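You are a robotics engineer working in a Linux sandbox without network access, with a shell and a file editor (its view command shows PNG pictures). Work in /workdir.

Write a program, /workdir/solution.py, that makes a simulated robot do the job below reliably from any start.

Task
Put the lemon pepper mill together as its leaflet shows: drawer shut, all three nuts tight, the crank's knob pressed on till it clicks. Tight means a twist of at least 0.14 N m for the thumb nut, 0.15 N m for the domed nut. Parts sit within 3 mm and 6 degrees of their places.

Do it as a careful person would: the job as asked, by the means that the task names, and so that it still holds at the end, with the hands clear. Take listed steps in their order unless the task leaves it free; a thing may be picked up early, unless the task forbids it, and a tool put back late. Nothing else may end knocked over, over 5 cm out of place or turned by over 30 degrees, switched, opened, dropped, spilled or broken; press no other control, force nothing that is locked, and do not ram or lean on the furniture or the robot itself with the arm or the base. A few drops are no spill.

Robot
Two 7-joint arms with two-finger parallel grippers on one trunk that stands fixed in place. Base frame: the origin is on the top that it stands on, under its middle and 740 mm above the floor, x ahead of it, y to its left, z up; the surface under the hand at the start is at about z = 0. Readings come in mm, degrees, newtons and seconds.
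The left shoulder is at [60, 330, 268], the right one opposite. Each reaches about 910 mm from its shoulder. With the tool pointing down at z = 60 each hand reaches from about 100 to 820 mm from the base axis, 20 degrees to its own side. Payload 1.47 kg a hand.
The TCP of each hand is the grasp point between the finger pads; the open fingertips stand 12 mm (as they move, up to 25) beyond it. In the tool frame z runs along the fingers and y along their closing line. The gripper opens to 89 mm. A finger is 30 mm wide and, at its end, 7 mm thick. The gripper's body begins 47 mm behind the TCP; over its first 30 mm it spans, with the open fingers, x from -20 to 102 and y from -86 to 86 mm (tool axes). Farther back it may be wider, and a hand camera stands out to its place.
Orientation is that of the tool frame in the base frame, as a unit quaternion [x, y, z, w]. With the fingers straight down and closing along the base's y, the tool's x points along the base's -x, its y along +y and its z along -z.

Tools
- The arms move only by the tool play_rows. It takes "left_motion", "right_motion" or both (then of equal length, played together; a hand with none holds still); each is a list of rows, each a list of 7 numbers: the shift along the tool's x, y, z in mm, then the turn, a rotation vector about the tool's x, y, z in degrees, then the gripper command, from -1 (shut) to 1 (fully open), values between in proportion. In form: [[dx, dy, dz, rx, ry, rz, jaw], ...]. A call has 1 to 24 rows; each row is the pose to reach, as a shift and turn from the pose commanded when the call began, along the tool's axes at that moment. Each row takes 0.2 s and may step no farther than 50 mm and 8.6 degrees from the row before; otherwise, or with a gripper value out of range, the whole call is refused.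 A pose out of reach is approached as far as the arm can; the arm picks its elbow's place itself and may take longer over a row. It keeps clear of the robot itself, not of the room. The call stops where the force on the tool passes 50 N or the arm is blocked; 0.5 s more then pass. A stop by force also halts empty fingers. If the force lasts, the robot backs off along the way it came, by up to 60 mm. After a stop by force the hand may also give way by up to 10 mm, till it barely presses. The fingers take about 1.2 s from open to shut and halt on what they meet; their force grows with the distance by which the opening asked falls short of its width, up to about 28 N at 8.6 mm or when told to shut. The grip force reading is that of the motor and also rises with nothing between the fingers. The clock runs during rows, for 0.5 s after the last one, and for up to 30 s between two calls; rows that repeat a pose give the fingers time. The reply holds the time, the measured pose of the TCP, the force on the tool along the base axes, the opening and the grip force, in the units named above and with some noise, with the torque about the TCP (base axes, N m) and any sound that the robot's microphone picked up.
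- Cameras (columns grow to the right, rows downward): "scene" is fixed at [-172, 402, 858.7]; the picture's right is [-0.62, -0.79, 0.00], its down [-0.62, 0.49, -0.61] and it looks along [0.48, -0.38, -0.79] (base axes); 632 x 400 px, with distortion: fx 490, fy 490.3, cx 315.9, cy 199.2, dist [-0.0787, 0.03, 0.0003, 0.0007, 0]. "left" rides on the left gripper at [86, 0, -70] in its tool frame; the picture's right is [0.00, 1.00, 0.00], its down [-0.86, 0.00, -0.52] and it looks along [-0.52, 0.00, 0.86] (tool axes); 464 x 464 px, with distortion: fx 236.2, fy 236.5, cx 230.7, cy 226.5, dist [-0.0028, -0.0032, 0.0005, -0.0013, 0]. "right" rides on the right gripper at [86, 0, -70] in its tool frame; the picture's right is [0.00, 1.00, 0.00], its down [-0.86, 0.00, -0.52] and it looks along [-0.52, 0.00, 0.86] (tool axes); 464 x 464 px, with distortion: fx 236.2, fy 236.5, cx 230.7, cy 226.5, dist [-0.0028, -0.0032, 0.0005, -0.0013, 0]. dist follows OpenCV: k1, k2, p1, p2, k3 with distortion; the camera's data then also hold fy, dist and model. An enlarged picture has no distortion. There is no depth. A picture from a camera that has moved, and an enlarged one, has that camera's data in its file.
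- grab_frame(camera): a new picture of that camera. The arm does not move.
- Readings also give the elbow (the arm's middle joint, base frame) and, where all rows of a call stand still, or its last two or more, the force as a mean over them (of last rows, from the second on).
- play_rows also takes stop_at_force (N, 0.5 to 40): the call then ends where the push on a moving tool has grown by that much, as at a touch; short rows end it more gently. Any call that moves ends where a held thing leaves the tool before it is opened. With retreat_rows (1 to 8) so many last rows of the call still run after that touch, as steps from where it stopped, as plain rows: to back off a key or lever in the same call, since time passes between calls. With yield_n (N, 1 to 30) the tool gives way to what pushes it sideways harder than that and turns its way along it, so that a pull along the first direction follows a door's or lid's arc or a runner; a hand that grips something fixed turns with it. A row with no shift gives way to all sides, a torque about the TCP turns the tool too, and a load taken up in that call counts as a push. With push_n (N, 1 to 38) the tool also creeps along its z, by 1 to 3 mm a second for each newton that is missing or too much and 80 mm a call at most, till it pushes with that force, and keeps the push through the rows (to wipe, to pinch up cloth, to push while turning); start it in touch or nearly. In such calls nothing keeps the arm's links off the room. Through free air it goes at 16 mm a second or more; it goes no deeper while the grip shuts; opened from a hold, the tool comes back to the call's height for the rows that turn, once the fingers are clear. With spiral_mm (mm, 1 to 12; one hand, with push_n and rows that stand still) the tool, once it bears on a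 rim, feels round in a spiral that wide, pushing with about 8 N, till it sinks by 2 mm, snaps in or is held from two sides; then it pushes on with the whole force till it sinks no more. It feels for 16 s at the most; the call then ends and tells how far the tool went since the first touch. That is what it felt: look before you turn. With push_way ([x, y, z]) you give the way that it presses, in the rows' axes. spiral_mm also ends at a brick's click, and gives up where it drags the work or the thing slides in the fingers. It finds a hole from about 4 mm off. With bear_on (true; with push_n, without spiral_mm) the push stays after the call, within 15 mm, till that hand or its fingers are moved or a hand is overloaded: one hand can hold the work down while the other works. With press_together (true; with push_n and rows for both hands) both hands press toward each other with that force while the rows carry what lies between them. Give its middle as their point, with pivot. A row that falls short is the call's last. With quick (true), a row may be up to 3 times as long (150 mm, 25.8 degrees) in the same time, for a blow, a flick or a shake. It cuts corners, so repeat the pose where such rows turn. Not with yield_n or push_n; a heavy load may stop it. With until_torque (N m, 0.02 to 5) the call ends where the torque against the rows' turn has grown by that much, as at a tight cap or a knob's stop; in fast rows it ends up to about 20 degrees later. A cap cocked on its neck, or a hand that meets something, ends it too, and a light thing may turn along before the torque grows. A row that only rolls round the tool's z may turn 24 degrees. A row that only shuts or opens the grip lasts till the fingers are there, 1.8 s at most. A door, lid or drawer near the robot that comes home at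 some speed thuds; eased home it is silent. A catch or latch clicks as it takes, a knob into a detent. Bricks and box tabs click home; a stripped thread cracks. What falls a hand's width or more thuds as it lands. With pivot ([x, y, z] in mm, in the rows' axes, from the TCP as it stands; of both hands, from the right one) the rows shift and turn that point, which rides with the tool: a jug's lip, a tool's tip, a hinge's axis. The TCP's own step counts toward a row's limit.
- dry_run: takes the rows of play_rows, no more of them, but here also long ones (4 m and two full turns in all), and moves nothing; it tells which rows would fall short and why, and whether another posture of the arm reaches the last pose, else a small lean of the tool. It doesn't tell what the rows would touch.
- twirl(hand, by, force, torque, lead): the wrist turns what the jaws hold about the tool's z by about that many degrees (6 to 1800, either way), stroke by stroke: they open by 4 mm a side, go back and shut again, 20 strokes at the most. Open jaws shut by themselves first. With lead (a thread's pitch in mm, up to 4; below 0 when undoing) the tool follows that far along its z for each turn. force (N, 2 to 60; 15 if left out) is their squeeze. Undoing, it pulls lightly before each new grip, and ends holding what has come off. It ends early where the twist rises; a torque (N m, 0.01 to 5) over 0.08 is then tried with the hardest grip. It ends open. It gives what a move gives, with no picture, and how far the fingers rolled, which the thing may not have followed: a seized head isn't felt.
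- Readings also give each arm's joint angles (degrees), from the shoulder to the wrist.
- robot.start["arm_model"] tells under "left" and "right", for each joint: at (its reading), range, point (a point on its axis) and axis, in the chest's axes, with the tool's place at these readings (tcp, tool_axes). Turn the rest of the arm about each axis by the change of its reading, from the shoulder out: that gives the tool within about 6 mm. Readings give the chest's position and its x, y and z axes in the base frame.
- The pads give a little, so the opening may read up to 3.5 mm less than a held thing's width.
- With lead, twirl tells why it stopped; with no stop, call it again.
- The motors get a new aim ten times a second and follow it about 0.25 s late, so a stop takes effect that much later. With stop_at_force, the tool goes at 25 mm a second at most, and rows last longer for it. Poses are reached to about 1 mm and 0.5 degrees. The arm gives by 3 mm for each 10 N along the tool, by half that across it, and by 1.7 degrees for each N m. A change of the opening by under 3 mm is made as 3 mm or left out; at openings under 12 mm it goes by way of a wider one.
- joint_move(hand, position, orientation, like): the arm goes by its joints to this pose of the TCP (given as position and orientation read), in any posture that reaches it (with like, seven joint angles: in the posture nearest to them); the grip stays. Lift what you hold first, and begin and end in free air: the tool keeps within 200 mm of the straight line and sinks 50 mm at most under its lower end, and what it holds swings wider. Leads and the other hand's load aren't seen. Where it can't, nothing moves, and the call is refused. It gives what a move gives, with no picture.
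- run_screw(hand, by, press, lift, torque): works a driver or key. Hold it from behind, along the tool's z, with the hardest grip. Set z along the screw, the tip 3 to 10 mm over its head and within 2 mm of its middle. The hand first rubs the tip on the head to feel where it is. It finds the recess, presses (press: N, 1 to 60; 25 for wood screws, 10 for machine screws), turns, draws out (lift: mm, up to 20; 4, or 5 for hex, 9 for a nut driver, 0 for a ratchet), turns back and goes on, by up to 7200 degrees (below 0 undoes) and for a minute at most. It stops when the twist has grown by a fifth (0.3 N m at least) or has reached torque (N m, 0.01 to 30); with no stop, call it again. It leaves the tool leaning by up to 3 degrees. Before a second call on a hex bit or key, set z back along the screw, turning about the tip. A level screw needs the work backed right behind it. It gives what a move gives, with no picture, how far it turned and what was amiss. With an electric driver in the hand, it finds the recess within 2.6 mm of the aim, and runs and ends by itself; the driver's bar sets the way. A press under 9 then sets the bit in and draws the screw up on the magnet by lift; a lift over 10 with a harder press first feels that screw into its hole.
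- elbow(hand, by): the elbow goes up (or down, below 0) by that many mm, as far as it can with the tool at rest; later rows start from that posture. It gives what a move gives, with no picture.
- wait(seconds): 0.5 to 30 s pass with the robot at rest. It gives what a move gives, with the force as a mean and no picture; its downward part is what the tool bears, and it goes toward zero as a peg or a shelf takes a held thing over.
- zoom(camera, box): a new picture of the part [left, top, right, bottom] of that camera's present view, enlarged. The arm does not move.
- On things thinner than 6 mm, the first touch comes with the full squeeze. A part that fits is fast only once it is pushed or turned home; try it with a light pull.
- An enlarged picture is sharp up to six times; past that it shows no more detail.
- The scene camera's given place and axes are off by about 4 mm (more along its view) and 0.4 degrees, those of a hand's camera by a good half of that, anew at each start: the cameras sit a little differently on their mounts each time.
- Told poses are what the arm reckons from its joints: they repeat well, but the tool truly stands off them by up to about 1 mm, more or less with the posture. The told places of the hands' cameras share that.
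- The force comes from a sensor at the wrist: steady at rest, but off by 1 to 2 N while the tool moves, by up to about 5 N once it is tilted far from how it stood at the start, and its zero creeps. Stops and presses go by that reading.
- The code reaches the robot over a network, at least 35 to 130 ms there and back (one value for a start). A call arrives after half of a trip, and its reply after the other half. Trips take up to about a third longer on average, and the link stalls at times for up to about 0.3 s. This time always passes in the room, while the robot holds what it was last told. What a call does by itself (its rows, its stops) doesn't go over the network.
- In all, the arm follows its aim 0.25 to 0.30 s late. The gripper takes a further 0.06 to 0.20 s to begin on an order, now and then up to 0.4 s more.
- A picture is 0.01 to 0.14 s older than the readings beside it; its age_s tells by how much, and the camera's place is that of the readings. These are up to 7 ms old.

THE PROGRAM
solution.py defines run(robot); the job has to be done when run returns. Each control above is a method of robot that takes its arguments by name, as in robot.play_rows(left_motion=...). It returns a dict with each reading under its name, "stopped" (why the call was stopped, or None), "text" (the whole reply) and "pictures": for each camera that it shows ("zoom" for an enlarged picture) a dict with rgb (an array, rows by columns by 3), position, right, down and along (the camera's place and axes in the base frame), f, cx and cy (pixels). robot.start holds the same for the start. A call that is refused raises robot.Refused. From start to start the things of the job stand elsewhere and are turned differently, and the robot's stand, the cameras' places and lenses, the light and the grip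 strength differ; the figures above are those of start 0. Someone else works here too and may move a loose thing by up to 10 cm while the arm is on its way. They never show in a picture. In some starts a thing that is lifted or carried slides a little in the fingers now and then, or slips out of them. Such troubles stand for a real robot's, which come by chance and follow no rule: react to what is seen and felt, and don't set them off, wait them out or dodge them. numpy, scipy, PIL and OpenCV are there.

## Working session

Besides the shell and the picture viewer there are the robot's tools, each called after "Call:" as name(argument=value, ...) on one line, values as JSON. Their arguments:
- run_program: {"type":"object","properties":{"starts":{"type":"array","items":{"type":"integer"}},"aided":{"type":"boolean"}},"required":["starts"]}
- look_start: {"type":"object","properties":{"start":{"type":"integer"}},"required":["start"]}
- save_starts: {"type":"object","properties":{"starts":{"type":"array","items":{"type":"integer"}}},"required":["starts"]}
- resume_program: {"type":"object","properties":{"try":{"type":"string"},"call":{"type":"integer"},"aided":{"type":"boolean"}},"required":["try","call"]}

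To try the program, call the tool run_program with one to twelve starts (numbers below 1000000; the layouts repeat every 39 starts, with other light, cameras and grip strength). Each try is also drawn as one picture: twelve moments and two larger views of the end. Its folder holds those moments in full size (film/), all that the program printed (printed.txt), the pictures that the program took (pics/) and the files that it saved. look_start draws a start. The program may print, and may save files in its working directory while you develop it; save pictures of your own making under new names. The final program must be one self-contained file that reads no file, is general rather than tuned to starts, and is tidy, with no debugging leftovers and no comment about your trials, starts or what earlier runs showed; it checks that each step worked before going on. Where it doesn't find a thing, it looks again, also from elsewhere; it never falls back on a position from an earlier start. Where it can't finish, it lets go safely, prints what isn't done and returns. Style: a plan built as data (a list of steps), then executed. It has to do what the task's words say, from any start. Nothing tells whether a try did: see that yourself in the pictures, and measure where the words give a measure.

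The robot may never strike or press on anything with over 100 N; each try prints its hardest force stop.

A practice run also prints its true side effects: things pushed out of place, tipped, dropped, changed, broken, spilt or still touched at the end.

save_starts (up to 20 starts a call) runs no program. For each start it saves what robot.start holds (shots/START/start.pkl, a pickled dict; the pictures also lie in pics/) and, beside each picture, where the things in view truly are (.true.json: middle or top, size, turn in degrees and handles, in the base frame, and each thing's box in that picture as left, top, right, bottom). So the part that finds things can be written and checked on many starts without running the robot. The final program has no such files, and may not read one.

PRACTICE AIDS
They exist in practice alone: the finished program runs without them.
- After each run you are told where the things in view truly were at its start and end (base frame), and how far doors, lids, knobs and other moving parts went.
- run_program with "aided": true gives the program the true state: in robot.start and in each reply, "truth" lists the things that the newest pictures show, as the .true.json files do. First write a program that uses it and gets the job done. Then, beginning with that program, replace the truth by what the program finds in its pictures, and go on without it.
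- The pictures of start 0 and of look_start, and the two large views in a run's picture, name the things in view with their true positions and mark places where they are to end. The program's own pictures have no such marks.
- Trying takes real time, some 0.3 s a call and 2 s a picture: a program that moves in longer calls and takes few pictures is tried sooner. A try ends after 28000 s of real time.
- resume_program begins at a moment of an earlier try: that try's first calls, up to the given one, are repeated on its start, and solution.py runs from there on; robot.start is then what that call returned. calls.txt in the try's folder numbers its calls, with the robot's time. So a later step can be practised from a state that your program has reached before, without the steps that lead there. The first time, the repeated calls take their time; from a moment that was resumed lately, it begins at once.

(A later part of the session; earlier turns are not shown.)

View /workdir/dev/m.png

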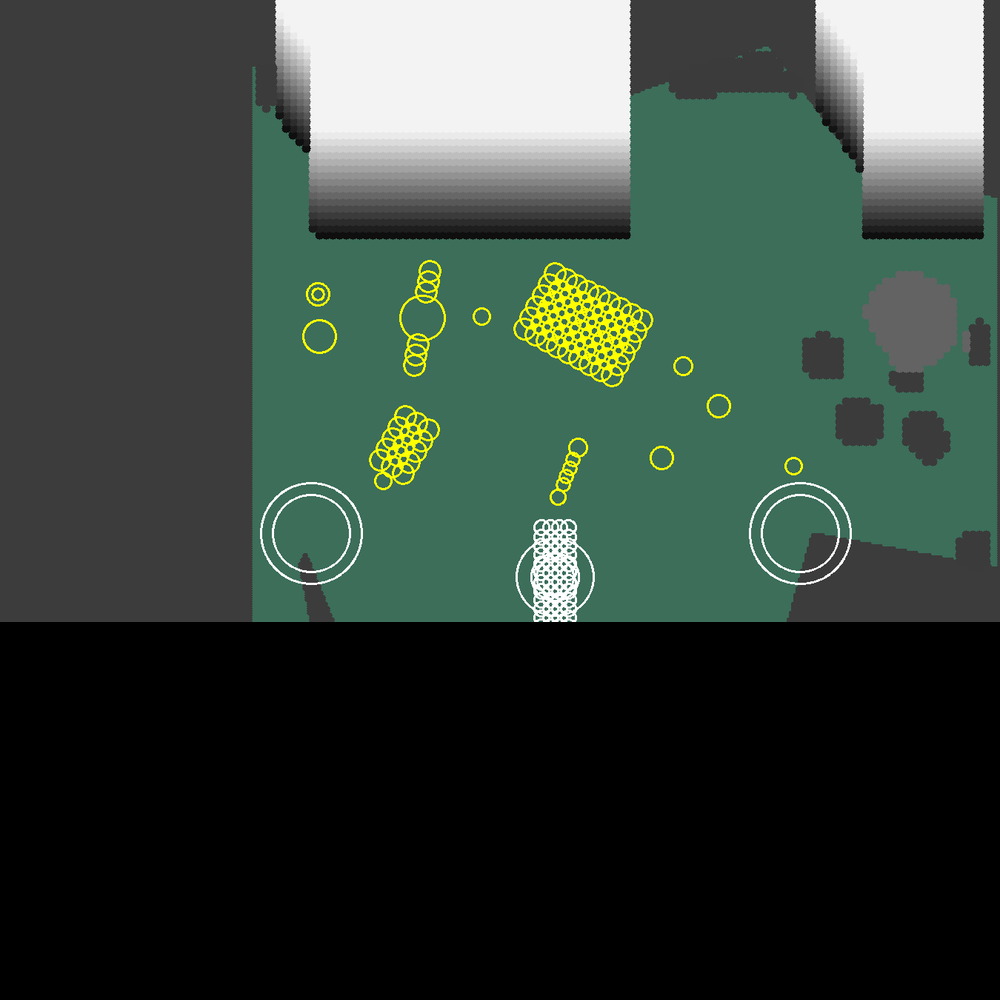

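```bash
cd /workdir && md5sum solution.py old/final_0327.py && wc solution.py && diff -r src old/src_0327; ls src; cat dev/final.sh
```

```text
8b77023fca9c50cdd0f847c12e8c1782  solution.py
8b77023fca9c50cdd0f847c12e8c1782  old/final_0327.py
  2083  12516 102904 solution.py
diff -r src/20_parts.py old/src_0327/20_parts.py
101c101
<     leans: tuple = (0, 15, 30, 36, -15, -30, -45, -55)
---
>     leans: tuple = (0, 15, 30, -15, -30)
10_head.py
20_parts.py
30_vision.py
40_find.py
50_hand.py
60_bench.py
70_steps.py
80_plan.py
95_dev.py
96_truth.py
#!/bin/bash
cd /workdir; cat src/[1-8]0_*.py | grep -v '# DEV' > solution.py; python3 -c "import ast;ast.parse(open('solution.py').read())"
```

```bash
cd /workdir && cat src/10_head.py src/20_parts.py
```

```text
"""Puts the lemon pepper mill together in the order of its leaflet.

The job is the list PLAN at the end of this file. Every part is found with the hand cameras,
measured from close by, set in its place by feel and checked before the next one is taken.
Lengths are in mm, angles in degrees, forces in N and torques in N m.
"""
from contextlib import suppress
from dataclasses import dataclass, replace
from functools import cache, partial
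from itertools import product

import cv2
import numpy as np
from scipy.spatial.transform import Rotation


class Trouble(Exception):
    """Something did not work; the step may be tried again."""


class Surprise(Trouble):
    """Things are not where they were thought to be; the table has to be looked over again."""


class OutOfSight(Trouble):
    """The camera cannot be brought to where it would see a thing."""


# ---------------------------------------------------------------- geometry

UP = np.array([0.0, 0.0, 1.0])


def wrap(angle, period=360.0):
    return (angle + period / 2) % period - period / 2


def length(vector):
    return float(np.linalg.norm(vector))


def bearing(vector):
    return float(np.degrees(np.arctan2(vector[1], vector[0])))


def heading(angle):
    return np.array([np.cos(np.radians(angle)), np.sin(np.radians(angle)), 0.0])


def turned(vector):
    """The matrix of a rotation vector."""
    return cv2.Rodrigues(np.radians(np.asarray(vector, float)))[0]


def turn_of(matrix):
    """The rotation vector of a matrix."""
    return Rotation.from_matrix(matrix).as_rotvec(degrees=True)


@dataclass(frozen=True, eq=False)
class Pose:
    at: np.ndarray
    axes: np.ndarray

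    def __matmul__(self, other):
        return Pose(self.carry(other.at), self.axes @ other.axes)

    def carry(self, points):
        return np.asarray(points, float) @ self.axes.T + self.at

    def inverse(self):
        return Pose(-self.at @ self.axes, self.axes.T)

    def shifted(self, by):
        return Pose(self.at + by, self.axes)

    def raised(self, by):
        return self.shifted(by * UP)

    def at_height(self, z):
        return self.raised(z - self.at[2])

    def toward(self, other, share):
        turn = turn_of(self.axes.T @ other.axes)
        return Pose(self.at + share * (other.at - self.at), self.axes @ turned(share * turn))

    @property
    def yaw(self):
        return wrap(bearing(self.axes[:, 1]) - 90)

    @property
    def dip(self):
        """How far the x axis points below the level."""
        return float(np.degrees(np.arcsin(np.clip(-self.axes[2, 0], -1, 1))))


def flat(x=0.0, y=0.0, z=0.0, yaw=0.0):
    """An upright pose."""
    return Pose(np.array([x, y, z], float), turned([0, 0, yaw]))


def pitched(angle):
    return Pose(np.zeros(3), turned([0, angle, 0]))


def pointing_down(x, y, z, yaw, lean=0.0):
    """A tool pose. At yaw 0 the camera is on the -x side; a positive lean lowers the camera."""
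    return flat(x, y, z, yaw) @ pitched(180 - lean)


# ---------------------------------------------------------------- the parts
# An edge is an array of pairs of points: a sample, and a neighbour that gives its direction.

def circle(x, y, z, radius, count=36, span=(0, 360)):
    angle = np.radians(span[0] + (span[1] - span[0]) * (np.arange(count) + 0.5) / count)
    angle = np.stack([angle, angle + 0.005], 1)
    return np.stack([x + radius * np.cos(angle), y + radius * np.sin(angle), z + 0 * angle], 2)


def line(start, end, count=16):
    share = (np.arange(count) + 1) / (count + 1)
    share = np.stack([share, share + 0.002], 1)[..., None]
    return np.array(start, float) * (1 - share) + np.array(end, float) * share


def rectangle(x0, x1, y0, y1, z, count=16):
    corners = [(x0, y0, z), (x1, y0, z), (x1, y1, z), (x0, y1, z)]
    return joined(*[line(corners[k - 1], corners[k], count) for k in range(4)])


def joined(*edges):
    return np.concatenate(edges)


def mirrored(edges, axis):
    """The edges together with their mirror image."""
    return joined(edges, edges * np.where(np.arange(3) == axis, -1, 1))


def unhidden(edges, eye, solid):
    """Those edges from which the way to the eye leads through no point for which solid(x, y, z) holds."""
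    way = eye - edges[:, :1]
    sight = edges[:, :1] + np.arange(0, 100, 0.7)[:, None] * way / np.linalg.norm(way, axis=2, keepdims=True)
    return edges[~solid(*np.moveaxis(sight, -1, 0)).any(1)]


def turned_outline(profile, eye, count=50):
    """The edges that bound a turned part, given as (radius, z) from below, as it is seen from the eye."""
    radius, z = np.array(profile, float).T
    rise, inward = np.diff(z), -np.diff(radius)
    facing = (rise * radius[:-1] + inward * (z[:-1] - eye[2])) / (rise * length(eye[:2]) + 1e-9)
    graze = np.array([np.pi * (eye[2] < z[0]), *np.arccos(np.clip(facing, -1, 1)), np.pi * (eye[2] > z[-1])])
    path = np.stack([radius.repeat(2), graze.repeat(2)[1:-1], z.repeat(2)])
    run = np.append(0, np.hypot(np.diff(path[1]) * path[0, 1:], 0.7 * np.diff(path[2])).cumsum())
    spots = (np.arange(count)[:, None] + [0.5, 0.52]) * run[-1] / count
    out, angle, up = (np.interp(spots, run, column) for column in path)
    edges = mirrored(np.stack([out * np.cos(angle), out * np.sin(angle), up], 2), 1)
    edges = flat(yaw=bearing(eye)).carry(edges)
    sight = edges[:, :1] + np.linspace(-0.25, 0.25, 40)[:, None] * (eye - edges[:, :1])
    solid = np.interp(sight[..., 2], z, radius, 0, 0)
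    return edges[(np.hypot(sight[..., 0], sight[..., 1]) > solid - 0.2).all(1)]


def block_outline(low, high, eye):
    """The edges that bound a block between two corners as it is seen from the eye."""
    corners, facing, edges = np.array([low, high], float), np.array([eye < low, eye > high]), []
    for axes, sides in product([(0, 1), (1, 2), (2, 0)], product((0, 1), repeat=2)):
        if facing[sides, axes].sum() == 1:
            ends = corners.copy()
            ends[:, axes] = corners[sides, axes]
            edges.append(line(*ends, int(length(ends[1] - ends[0]) / 4)))
    return joined(*edges)


def drawer_outline(eye):
    """The edges of the drawer's tray, front and knob that are seen from the eye."""
    tray = joined(block_outline((-28.1, 0, 1), (28.1, 82.4, 34.9), eye), rectangle(-23.2, 23.2, 0, 78.3, 34.9))
    edges = [tray[tray[:, 0, 1] > 1], block_outline((-28.6, -5.9, 1), (28.6, -0.5, 39.3), eye)]
    knob = Pose(np.array([0, -17, 20]), turned([90, 0, 0]))
    edges.append(knob.carry(turned_outline(((6.5, 0), (7.5, 1), (7.5, 7), (6, 8.2)), knob.inverse().carry(eye), 12)))
    return unhidden(joined(*edges), eye,
                    lambda x, y, z: (abs(x) < 27.5) & (y > -5) & (y < 81.5) & (z < np.where(y < -1, 38, 33.5)))


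def shaft_outline(eye):
    """The edges of the shaft's square and of its threaded end that are seen from the eye."""
    corners = mirrored(mirrored(line((4, 4, 70), (4, 4, 80), 6), 0), 1)
    edges = joined(rectangle(-4, 4, -4, 4, 70, 10), rectangle(-4, 4, -4, 4, 80, 10), corners, circle(0, 0, 92.6, 2, 20))
    edges = unhidden(edges, eye, lambda x, y, z: np.where(z < 81, np.maximum(abs(x), abs(y)) < 3.7,
                                                          (np.hypot(x, y) < 3.2) & (z < 92)))
    return joined(edges, flat(yaw=bearing(eye)).carry(mirrored(line((0, 3, 86), (0, 3, 91), 4), 1)))


def discs_over(x0, x1, y0, y1, top, radius=14):
    """Discs (x, y, radius, top) that cover a rectangle."""
    inset = 0.8 * radius
    xs, ys = (np.linspace(a + inset, b - inset, int((b - a) / (1.2 * radius))) for a, b in ((x0, x1), (y0, y1)))
    return [(x, y, radius, top) for x in xs for y in ys]


@dataclass(frozen=True)
class Hold:
    """A way to take a part: where, with which tool yaws, how wide it is there, how low the fingertips go."""
    at: tuple
    yaws: tuple
    width: float
    tips: float
    spare: float = 16.0            # how much wider the fingers are opened
    leans: tuple = (0, 15, 30, 36, -15, -30, -45, -55)
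    slack: float = 6.0             # how much narrower the part may turn out to be


@dataclass(frozen=True, eq=False)
class Kind:
    """The looks and the shape of a part, in a frame that stands on its underside."""
    name: str
    tone: tuple                    # brightness, redness and blueness against the table
    edges: np.ndarray
    discs: list                    # upright cylinders (x, y, radius, top) that cover it
    hold: Hold                     # the hold in which it is fitted
    other_holds: tuple = ()        # more holds for moving it about
    symmetry: float = 0.0          # the turn after which it is the same again; 0 for round parts
    aspect: object = None          # gives the edges for an eye, where they depend on that
    clarity: float = 0.55          # the least share of its edges that a picture of it shows
    profile: tuple = ()            # (radius, z) from below, for a part that may topple over
    sag: float = 0.0               # how far its top then points below the level
    underside: np.ndarray = None   # the edges there, for a part that may land on its head
    middle: tuple = (0, 0)         # the point about which it looks much the same after half a turn
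    rest: Pose = flat()            # for a toppled part: the frame that it has when upright, in its present frame
    righted: "Kind" = None         # for a toppled part: what it is after a quarter turn

    def edges_from(self, eye):
        return self.aspect(eye) if self.aspect else self.edges

    def twisted(self, yaw):
        """A turn about the part's middle."""
        return flat(*self.middle, 0, yaw) @ flat(*self.middle).inverse()

    @property
    def upright(self):
        return self.righted.upright if self.righted else self

    @property
    def height(self):
        return max(disc[3] for disc in self.discs)

    def discs_at(self, pose):
        discs = np.array(self.discs, float)
        tops = pose.carry(discs[:, [0, 1, 3]])
        return np.column_stack([tops[:, :2], discs[:, 2], tops[:, 2]])

    @cache
    def contour(self, gap=0.0, z=0.0):
        """Points all round the part, a gap away from it."""
        discs = np.array(self.discs, float)
        points = joined(*[circle(x, y, z, abs(radius + gap), 16) for x, y, radius, _ in discs])[:, 0]
        return points[(np.linalg.norm(points[:, None, :2] - discs[:, :2], axis=2) - discs[:, 2]).min(1) > gap - 1]

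    def footprint(self, gap=0.0):
        """Points all round the part and all over its underside."""
        return joined(self.contour(gap), np.array(self.discs)[:, :3] * [1, 1, 0])


ANY_YAW = tuple(range(0, 360, 15))
BOX_TOP = 74

BOX = Kind(
    "mill box", (0.0, 0.55, -0.15),
    joined(rectangle(-76, 76, -48, 52, 74, 24), circle(0, 0, 74, 22.5, 40)),
    discs_over(-78, 78, -54, 54, 74) + [(-62, 0, 4, 88), (62, 0, 4, 88)],
    Hold((0, 36), (0, 180), 35, 60, 9, (0,)), symmetry=360, clarity=0.5, middle=(0, 2))
DRAWER = Kind(
    "drawer", (0.45, 0.41, -0.21),
    joined(mirrored(line((23.3, 2, 34.4), (23.3, 77, 34.4)), 0), mirrored(line((28.3, 2, 34.4), (28.3, 77, 34.4)), 0),
           line((-22, 79, 34.4), (22, 79, 34.4)), line((-22, -0.3, 38.5), (22, -0.3, 38.5)),
           line((-22, -6, 38.5), (22, -6, 38.5)), mirrored(line((8, -17, 20), (8, -25, 20), 8), 0)),
    discs_over(-29, 29, -6, 84, 39) + [(0, -17, 11, 28)],
    Hold((0, 19), (90, 270), 56.5, 8),
    (Hold((0, 42), (90, 270), 56.5, 8), Hold((0, 64), (90, 270), 56.5, 8), Hold((0, 81.5), (0, 180), 5, 18),
     Hold((25.8, 42), (90, 270), 5, 18), Hold((-25.8, 42), (90, 270), 5, 18)),
    360, drawer_outline, 0.38, middle=(0, 39.3))
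RING = Kind(
    "ring burr", (0.7, 0.22, 0.06), joined(circle(0, 0, 28, 17.95), circle(0, 0, 27, 22)), [(0, 0, 22, 28)],
    Hold((0, 0), ANY_YAW, 44, 18.5), (Hold((0, 0), ANY_YAW, 44, 6),), clarity=0.42,
    profile=((21, 0), (22, 1), (22, 27), (21, 28)), underside=joined(circle(0, 0, 0, 15.5), circle(0, 0, 1, 22)))
SHAFT = Kind(
    "burr shaft", (0.2, 0.17, 0.06),
    joined(circle(0, 0, 92.6, 2, 24), rectangle(-4, 4, -4, 4, 80, 8), circle(0, 0, 70, 5.5, 16)),
    [(0, 0, 15, 22), (0, 0, 8, 93)],
    Hold((0, 0), (0, 90, 180, 270), 8, 71.5), (Hold((0, 0), ANY_YAW, 12, 40, 20),), 90, shaft_outline,
    profile=((14, 0), (15, 1), (15, 4), (6, 24), (6, 70), (4.7, 70.1), (4.7, 81), (2.7, 81.1), (2.7, 92)), sag=8.2)
HOPPER = Kind(
    "hopper", (-0.1, 0.68, -0.31),
    joined(circle(0, 0, 36, 29.55), circle(0, 0, 36, 26.35), circle(0, 0, 36, 11.1, 16), circle(0, 0, 36, 6.4, 16),
           mirrored(joined(mirrored(line((42, 11, 4), (72, 11, 4), 10), 1), line((73, -10, 4), (73, 10, 4), 6),
                           circle(62, 0, 4, 3.8, 10)), 0)),
    [(0, 0, 30, 36)] + [(x, 0, 14, 4) for x in (-64, -50, -36, 36, 50, 64)],
    Hold((0, 0), (0, 180, 30, 150, 210, 330), 59, 21), (Hold((0, 0), ANY_YAW, 59, 16),), 180, clarity=0.5)
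THUMB_NUT = Kind(
    "thumb nut", (0.0, 0.44, -0.76), joined(circle(0, 0, 16, 10.03), circle(0, 0, 16, 3.3, 20)), [(0, 0, 11, 16)],
    Hold((0, 0), ANY_YAW, 22, 6), (Hold((0, 0), ANY_YAW, 22, 2),),
    profile=((7.6, 0), (7.6, 3.9), (10, 4), (10.8, 4.8), (10.8, 15), (10, 16)),
    underside=joined(circle(0, 0, 0, 7.6), circle(0, 0, 0, 3.3, 20)))
COLLAR = Kind(
    "setting collar", (-0.43, 0.21, 0.11), joined(circle(0, 0, 14, 14.05), circle(0, 0, 14, 6.5, 28)), [(0, 0, 15, 14)],
    Hold((0, 0), ANY_YAW, 30, 3), profile=((13.8, 0), (14.8, 1), (14.8, 13), (13.8, 14)))
CRANK = Kind(
    "crank", (-0.25, 0.22, 0.12),
    joined(circle(0, 0, 12, 12, 30, (40, 320)), rectangle(-4.4, 4.4, -4.4, 4.4, 12, 6),
           mirrored(line((14, 6.9, 8.2), (62, 6.9, 8.2)), 1), circle(72, 0, 9, 10, 24, (-130, 130))),
    [(0, 0, 12, 12), (18, 0, 9, 9), (30, 0, 9, 9), (42, 0, 9, 9), (54, 0, 9, 9), (72, 0, 10, 23)],
    Hold((30, 0), (0, 180), 14, 2), (Hold((42, 0), (0, 180), 14, 3),), 360, clarity=0.45, middle=(36, 0))
DOMED_NUT = Kind(
    "domed nut", (0.5, 0.22, 0.1), joined(circle(0, 0, 17, 9), circle(0, 0, 20, 3, 20)), [(0, 0, 12, 20)],
    Hold((0, 0), ANY_YAW, 24, 3),
    aspect=partial(turned_outline, ((8.5, 0), (11.45, 3.4), (11.55, 15), (9.5, 17.3), (5, 19.3))),
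    profile=((8.3, 0), (8.3, 3.9), (11.45, 4), (11.55, 15), (9.5, 17.3), (5, 19.3)))
KNOB_PROFILE = ((11, 0), (11, 4), (10, 8), (14, 15), (15, 20), (15, 27), (12, 32.1), (5, 34.2))
KNOB = Kind(
    "crank knob", (0.35, 0.44, -0.26), joined(circle(0, 0, 27, 14), circle(0, 0, 34, 5, 20)), [(0, 0, 15, 34)],
    Hold((0, 0), ANY_YAW, 30, 10), aspect=partial(turned_outline, KNOB_PROFILE), profile=KNOB_PROFILE, sag=-11)

RIGHTING_LEANS = (35, -55)         # taken with one of these and put down with the other, a part makes a quarter turn


def on_its_side(kind):
    """The kind for a part that lies with its top toward +x, in a frame under its middle."""
    (radius, z), height = np.array(kind.profile).T, kind.height
    waist, rest = np.interp(height / 2, z, radius), pitched(90 + kind.sag) @ flat(z=-height / 2)
    rest = rest.raised(-rest.carry(np.column_stack([radius, 0 * z, z]))[:, 2].min())
    along = np.linspace(3, height - 3, 3 + int(height / 10))
    sections = list(zip(rest.carry(along[:, None] * UP), np.interp(along, z, radius)))
    discs = [(x, y, 5, axis + r) for (x, _, axis), r in sections for y in np.linspace(4 - r, r - 4, 1 + int(r / 3))]
    back = joined(*[line((x, -r, axis + 0.8 * r), (x, r, axis + 0.8 * r), 5) for (x, _, axis), r in sections])
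    width, tips = round(2 * waist), max(3, waist - 8)

    def aspect(eye):
        eye = rest.inverse().carry(eye)
        edges = [turned_outline(kind.profile, eye)]
        if eye[2] > height + 30 and not kind.aspect:
            edges.append(kind.edges[kind.edges[:, 0, 2] == height])
        if eye[2] < -30 and kind.underside is not None:
            edges.append(kind.underside[kind.underside[:, 0, 2] == 0])
        return rest.carry(joined(*edges))

    holds = (Hold((5, 0), (180,), width, tips, leans=RIGHTING_LEANS[:1]),
             Hold((1, 0), (0,), width, tips, leans=RIGHTING_LEANS[1:]))
    if height < 60:
        diagonal = round(np.hypot(width, height))
        holds += (Hold((0, 0), ANY_YAW, diagonal, tips, slack=diagonal - min(width, height) + 6),)
    return Kind(kind.name, kind.tone, back, discs, Hold((0, 0), (0, 180), width, tips), holds,
                360, aspect, 0.45, rest=rest, righted=kind)


def on_its_head(kind, lying):
    """The kind for a part that stands upside down."""
    rest = flat(z=kind.height) @ pitched(180)
    return replace(kind, edges=rest.carry(kind.underside), rest=rest, righted=lying,
                   other_holds=(replace(kind.hold, tips=6, leans=RIGHTING_LEANS[:1]),))


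@cache
def postures(kind):
    """The kinds for the ways in which a part may come to rest after a fall."""
    kinds = [kind, on_its_side(kind)] if kind.profile else [kind]
    return kinds if kind.underside is None else kinds + [on_its_head(*kinds)]
```

```bash
cd /workdir && cat src/50_hand.py
```

```text
# ---------------------------------------------------------------- a hand

FULL_OPENING = 89.0
CAMERA_MOUNT = Pose(np.array([85.6, 0.0, -70.0]), turned([0, -31.13, 0]) @ turned([0, 0, 90]))
WRIST_BEHIND, WRIST_ASIDE = 247.0, 76.0
MOST_ROLL = 158.0


def fingertip(opening):
    """How far the fingertips stand beyond the TCP; they swing on links of 55 mm."""
    return float(np.sqrt(55 ** 2 - (opening / 2 - 8.9) ** 2) - 29.8)


@cache
def gripper_points(opening):
    """Points on the outside of the gripper and its camera, in the tool's frame."""
    half, tip = opening / 2, fingertip(opening)
    knuckle = 52 + 0.39 * opening
    blocks = [((-16, 16), (half, half + 7), (tip - 40, tip)),
              ((-9, 9), (half + 14, half + 14), (tip - 40, tip - 9)),
              ((-15, 15), (half + 18, half + 18), (tip - 50, tip - 39)),
              ((-7, 7), (half + 20, half + 36), (tip - 50, tip - 50)),
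              ((-7, 7), (half + 36, knuckle), (-35 - 0.15 * opening,) * 2),
              ((-24, 24), (0, 51), (-40, -40)),
              ((-38, 38), (0, 51), (-110, -110)),
              ((-58, -34), (0, 16), (-78, -78)),
              ((-58, -58), (0, 16), (-118, -118)),
              ((40, 70), (0, 7), (-80, -80)),
              ((72, 100), (0, 15), (-54, -54)),
              ((107, 107), (0, 15), (-80, -70))]
    points = np.concatenate([
        np.stack(np.meshgrid(*[np.linspace(a, b, 1 + int(np.ceil((b - a) / 9))) for a, b in block]), -1).reshape(-1, 3)
        for block in blocks] + [circle(0, 0, z, 48, 8, (0, 180))[:, 0] for z in (-160, -220, -290)])
    return np.concatenate([points, points * [1, -1, 1]])


class Hand:
    """One arm with its gripper and camera."""

    def __init__(self, robot, side):
        self.robot, self.side = robot, side
        self.model = robot.start["arm_model"][side]
        self.chest = np.array(robot.start["chest position"], float)
        self.shoulder = self.chest + self.model["point"][0]
        self.outward = np.sign(self.shoulder[1])
        self.lens = robot.start["pictures"][side]
        self.mount_error = np.zeros(6)
        self.table_tone = None
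        self.jaw = 1.0
        self.load, self.hold, self.held = None, None, None       # a part, its hold, its pose in the tool's frame
        self.askew = False         # the part may have turned in the fingers
        self.note(robot.start)

    # readings

    def note(self, reply, aim=None):
        """Take the readings of a reply, and keep track of the commanded pose, which is not among them."""
        def reading(name):
            return reply[f"{self.side}_{name}"]

        self.pose = Pose(np.array(reading("position"), float), Rotation.from_quat(reading("orientation")).as_matrix())
        self.force, self.torque = np.array(reading("force"), float), np.array(reading("torque"), float)
        self.opening, self.stopped, self.text = reading("gripper_width"), reply["stopped"], reply["text"]
        self.joints = np.array(reading("joint angles"), float)  # DEV
        trace(self)  # DEV
        if aim is None or self.stopped:
            self.aim, self.readings = self.pose, 1
        else:
            self.aim = aim

    def rest(self, seconds=0.5):
        self.note(self.robot.wait(seconds=seconds), self.aim)

    def twist(self):
        """The torque that resists a clockwise turn, as a mean of some readings."""
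        readings = [self.torque[2]]
        for _ in range(2):
            self.rest()
            readings.append(self.torque[2])
        return float(np.mean(readings))

    # reach

    def shape(self):
        """Points on the outside of the gripper and of what it holds, in the tool's frame."""
        points = gripper_points(round(self.opening))
        return np.concatenate([points, self.held.carry(self.load.kind.footprint())]) if self.load else points

    def roll_at(self, pose):
        """The angle of the last joint in the plain posture: 0 with the camera away from the shoulder."""
        return wrap(bearing(pose.carry([0, 0, -WRIST_BEHIND]) - self.shoulder) - 180 - pose.yaw)

    def stretch_at(self, pose):
        """The distance from the shoulder to the wrist."""
        way = pose.carry([0, 0, -WRIST_BEHIND]) - self.shoulder
        along = way @ pose.axes[:, 2]
        return float(np.hypot(along, length(way - along * pose.axes[:, 2]) - WRIST_ASIDE))

    def crowding_at(self, pose):
        """How much nearer than it should the arm comes to the camera post at the origin, or to the other shoulder."""
        arm = self.shoulder + np.arange(17)[:, None] / 16 * (pose.carry([0, 0, -WRIST_BEHIND]) - self.shoulder)
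        return max(110 - np.hypot(arm[:, 0], arm[:, 1]).min(), 170 - length(arm[-1, :2] - arm[0, :2] * [1, -1]))

    def reaches(self, *poses):
        """Whether the arm can come to these poses, and rise from them."""
        return all(self.stretch_at(pose) < 636 and abs(self.roll_at(pose)) < MOST_ROLL and self.crowding_at(pose) < 30
                   and all(self.stretch_at(pose.raised(by)) > 148 for by in (0, 70, 140)) for pose in poses)

    def strain_at(self, pose):
        """A cost for coming near to the limits of the arm."""
        stretch, out = self.stretch_at(pose), length((pose.at - self.shoulder)[:2])
        beyond = max(0, stretch - 600, 180 - stretch, (240 - out) / 3, self.crowding_at(pose))
        return (self.roll_at(pose) / 120) ** 2 + beyond / 10

    def around(self, swing, distance, z):
        """The tool pointing down at a bearing and distance from the shoulder, the camera on its far side."""
        return pointing_down(*(self.shoulder + distance * heading(swing))[:2], z, swing - 180)

    def forward(self, joints):
        """The tool's pose at these joint angles, and its motion for each degree of each joint."""
        link, points, axes = Pose(self.chest, np.eye(3)), [], []
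        for angle, zero, point, axis in zip(joints, self.model["at"], self.model["point"], self.model["axis"]):
            points.append(link.carry(point))
            axes.append(link.axes @ axis)
            turn = turned(np.multiply(axis, angle - zero))
            link = link @ Pose(point - turn @ point, turn)
        tool = link @ Pose(np.array(self.model["tcp"]), np.array(self.model["tool_axes"]).T)
        return tool, np.vstack([np.radians(np.cross(axes, tool.at - np.array(points))).T, np.array(axes).T])

    def plain_posture(self, pose):
        """Joint angles for a pose with the elbow up and the arm in one upright plane."""
        sense = np.sign(self.model["axis"][0][2])
        joints = np.array([sense * bearing(pose.at - self.shoulder), -20, 0, 120, 0, 80, sense * self.roll_at(pose)])
        for _ in range(30):
            tool, motion = self.forward(joints)
            motion[:, 2] = 0
            error = np.concatenate([pose.at - tool.at, turn_of(pose.axes @ tool.axes.T)])
            step = motion.T @ np.linalg.solve(motion @ motion.T + 0.01 * np.eye(6), error)
            joints = joints + step * min(1.0, 15 / (np.abs(step).max() + 1e-9))
        return joints

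    # motion

    def rows(self, poses):
        """The rows for these poses; their turns run on smoothly past half a turn."""
        back, last, rows = self.aim.inverse(), np.zeros(3), []
        for pose in poses:
            step = back @ pose
            turn = turn_of(step.axes)
            last = min([turn, turn * (1 - 360 / max(length(turn), 1e-9))], key=lambda way: length(way - last))
            rows.append([*map(float, step.at), *map(float, last), self.jaw])
        return {f"{self.side}_motion": rows}

    def can_follow(self, poses):
        verdict = self.robot.dry_run(**self.rows(poses))["text"]
        if "fall short" in verdict: log('DRY', self.side, len(poses), ps(poses[-1]), 'stretch %.0f roll %.0f' % (self.stretch_at(poses[-1]), self.roll_at(poses[-1])), verdict.replace('\n', ' | '))  # DEV
        return "fall short" not in verdict

    def play(self, poses, **options):
        """One call through these poses, a row each."""
        self.note(self.robot.play_rows(**self.rows(poses), **options), None if "push_n" in options else poses[-1])

    def follow(self, corners, stride=36.0, turn=8.0, **options):
        """Go through the poses on straight lines. Returns False if the motion was stopped."""
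        poses, last = [], self.aim
        for corner in corners:
            angle = length(turn_of(last.axes.T @ corner.axes))
            count = int(np.ceil(max(length(corner.at - last.at) / stride, angle / turn, 0.01)))
            poses += [last.toward(corner, (k + 1) / count) for k in range(count)]
            last = corner
        for first in range(0, len(poses), 24):
            self.play(poses[first:first + 24], **options)
            if self.stopped:
                return False
            if length(self.pose.at - self.aim.at) > 12 or length(turn_of(self.pose.axes.T @ self.aim.axes)) > 4:
                self.aim, self.readings = self.pose, 1
                raise Trouble(f"the {self.side} arm fell short of its pose")
        return True

    def move(self, *corners, **options):
        """Go through free air."""
        if not self.follow(corners, **options):
            raise Trouble(f"the {self.side} hand was stopped: {self.stopped}")
        self.readings = min(self.readings + 1, 4)
        far = length(self.pose.at - self.aim.at) > 2
        self.aim = self.aim.toward(self.pose, 1 if far else 1 / self.readings)

    def settle(self, pose, within=0.35):
        """Come to rest as near to a pose as the joints' friction allows."""
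        for attempt in range(6):
            self.move(*([pose.raised(1.5)] if attempt else []), pose, stride=12)
            if length((self.pose.at - pose.at)[:2]) < within:
                return

    def feel(self, pose, force=4.0, stride=4.0):
        """Go toward a pose till something is met. Returns whether something was."""
        return not self.follow([pose], stride=stride, stop_at_force=force)

    def back_off(self):
        """Draw back along the fingers as far as that goes, also from a push that left the commanded pose far ahead."""
        self.play([self.aim @ flat(z=-z) for z in range(5, 40, 5)])
        self.aim, self.readings = self.pose, 1

    def swing(self, pose):
        """Go to a pose in free air by the joints, ending in the plain posture."""
        quaternion = Rotation.from_matrix(pose.axes).as_quat()
        self.note(self.robot.joint_move(hand=self.side, position=pose.at.tolist(), orientation=quaternion.tolist(),
                                        like=self.plain_posture(pose).tolist()), pose)

    def open_to(self, opening):
        self.jaw = float(np.clip(2 * opening / FULL_OPENING - 1, -1, 1))
        self.play([self.aim])

    # pictures

    def hides(self, points):
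        """Which of the points, in the tool's frame, lie in the fingers or the body of the gripper."""
        x, y, z = np.moveaxis(points, -1, 0)
        out, tip = np.abs(y) - self.opening / 2, fingertip(self.opening)
        return (np.abs(x) < 17) & (out > 1.5) & (out < 17 + (tip - z) / 3) & (z < tip + 1) | (np.abs(x) < 25) & (z < -39)

    def overview(self):
        """A picture of all that the camera sees before the fingers."""
        lens = self.lens
        half = 0.59 * lens["f"]
        return self.picture([lens["cx"] - half, 0, lens["cx"] + half, 2 * half])

    def picture(self, box):
        """An enlarged picture of a part of the camera's view, taken at rest."""
        self.rest()
        reply = self.robot.zoom(camera=self.side, box=[float(side) for side in box])
        shot = reply["pictures"]["zoom"]
        axes = Rotation.from_matrix(np.array([shot["right"], shot["down"], shot["along"]]).T).as_matrix()
        told = Pose(self.pose.at + axes @ CAMERA_MOUNT.axes.T @ CAMERA_MOUNT.at, axes)
        keep(self, reply, told)  # DEV
        return View(shot, told, self.mount_error)

    def look_at(self, points, margin=10.0):
        """An enlarged picture of these points with a margin (mm) round them."""
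        lens = self.lens
        size = min(lens["rgb"].shape[:2])
        seen = (self.pose @ CAMERA_MOUNT).inverse().carry(np.reshape(points, (-1, 3)))
        depth = np.maximum(seen[:, 2:], 20)
        pixels = [lens["cx"], lens["cy"]] + lens["f"] * seen[:, :2] / depth
        low, high = np.clip(pixels.min(0), 0, size), np.clip(pixels.max(0), 0, size)
        half = np.clip((high - low).max() / 2 + lens["f"] * margin / depth.mean(), size / 12, size / 2 - 8)
        middle = np.clip((low + high) / 2, half, size - half)
        return self.picture([*(middle - half), *(middle + half)])
```

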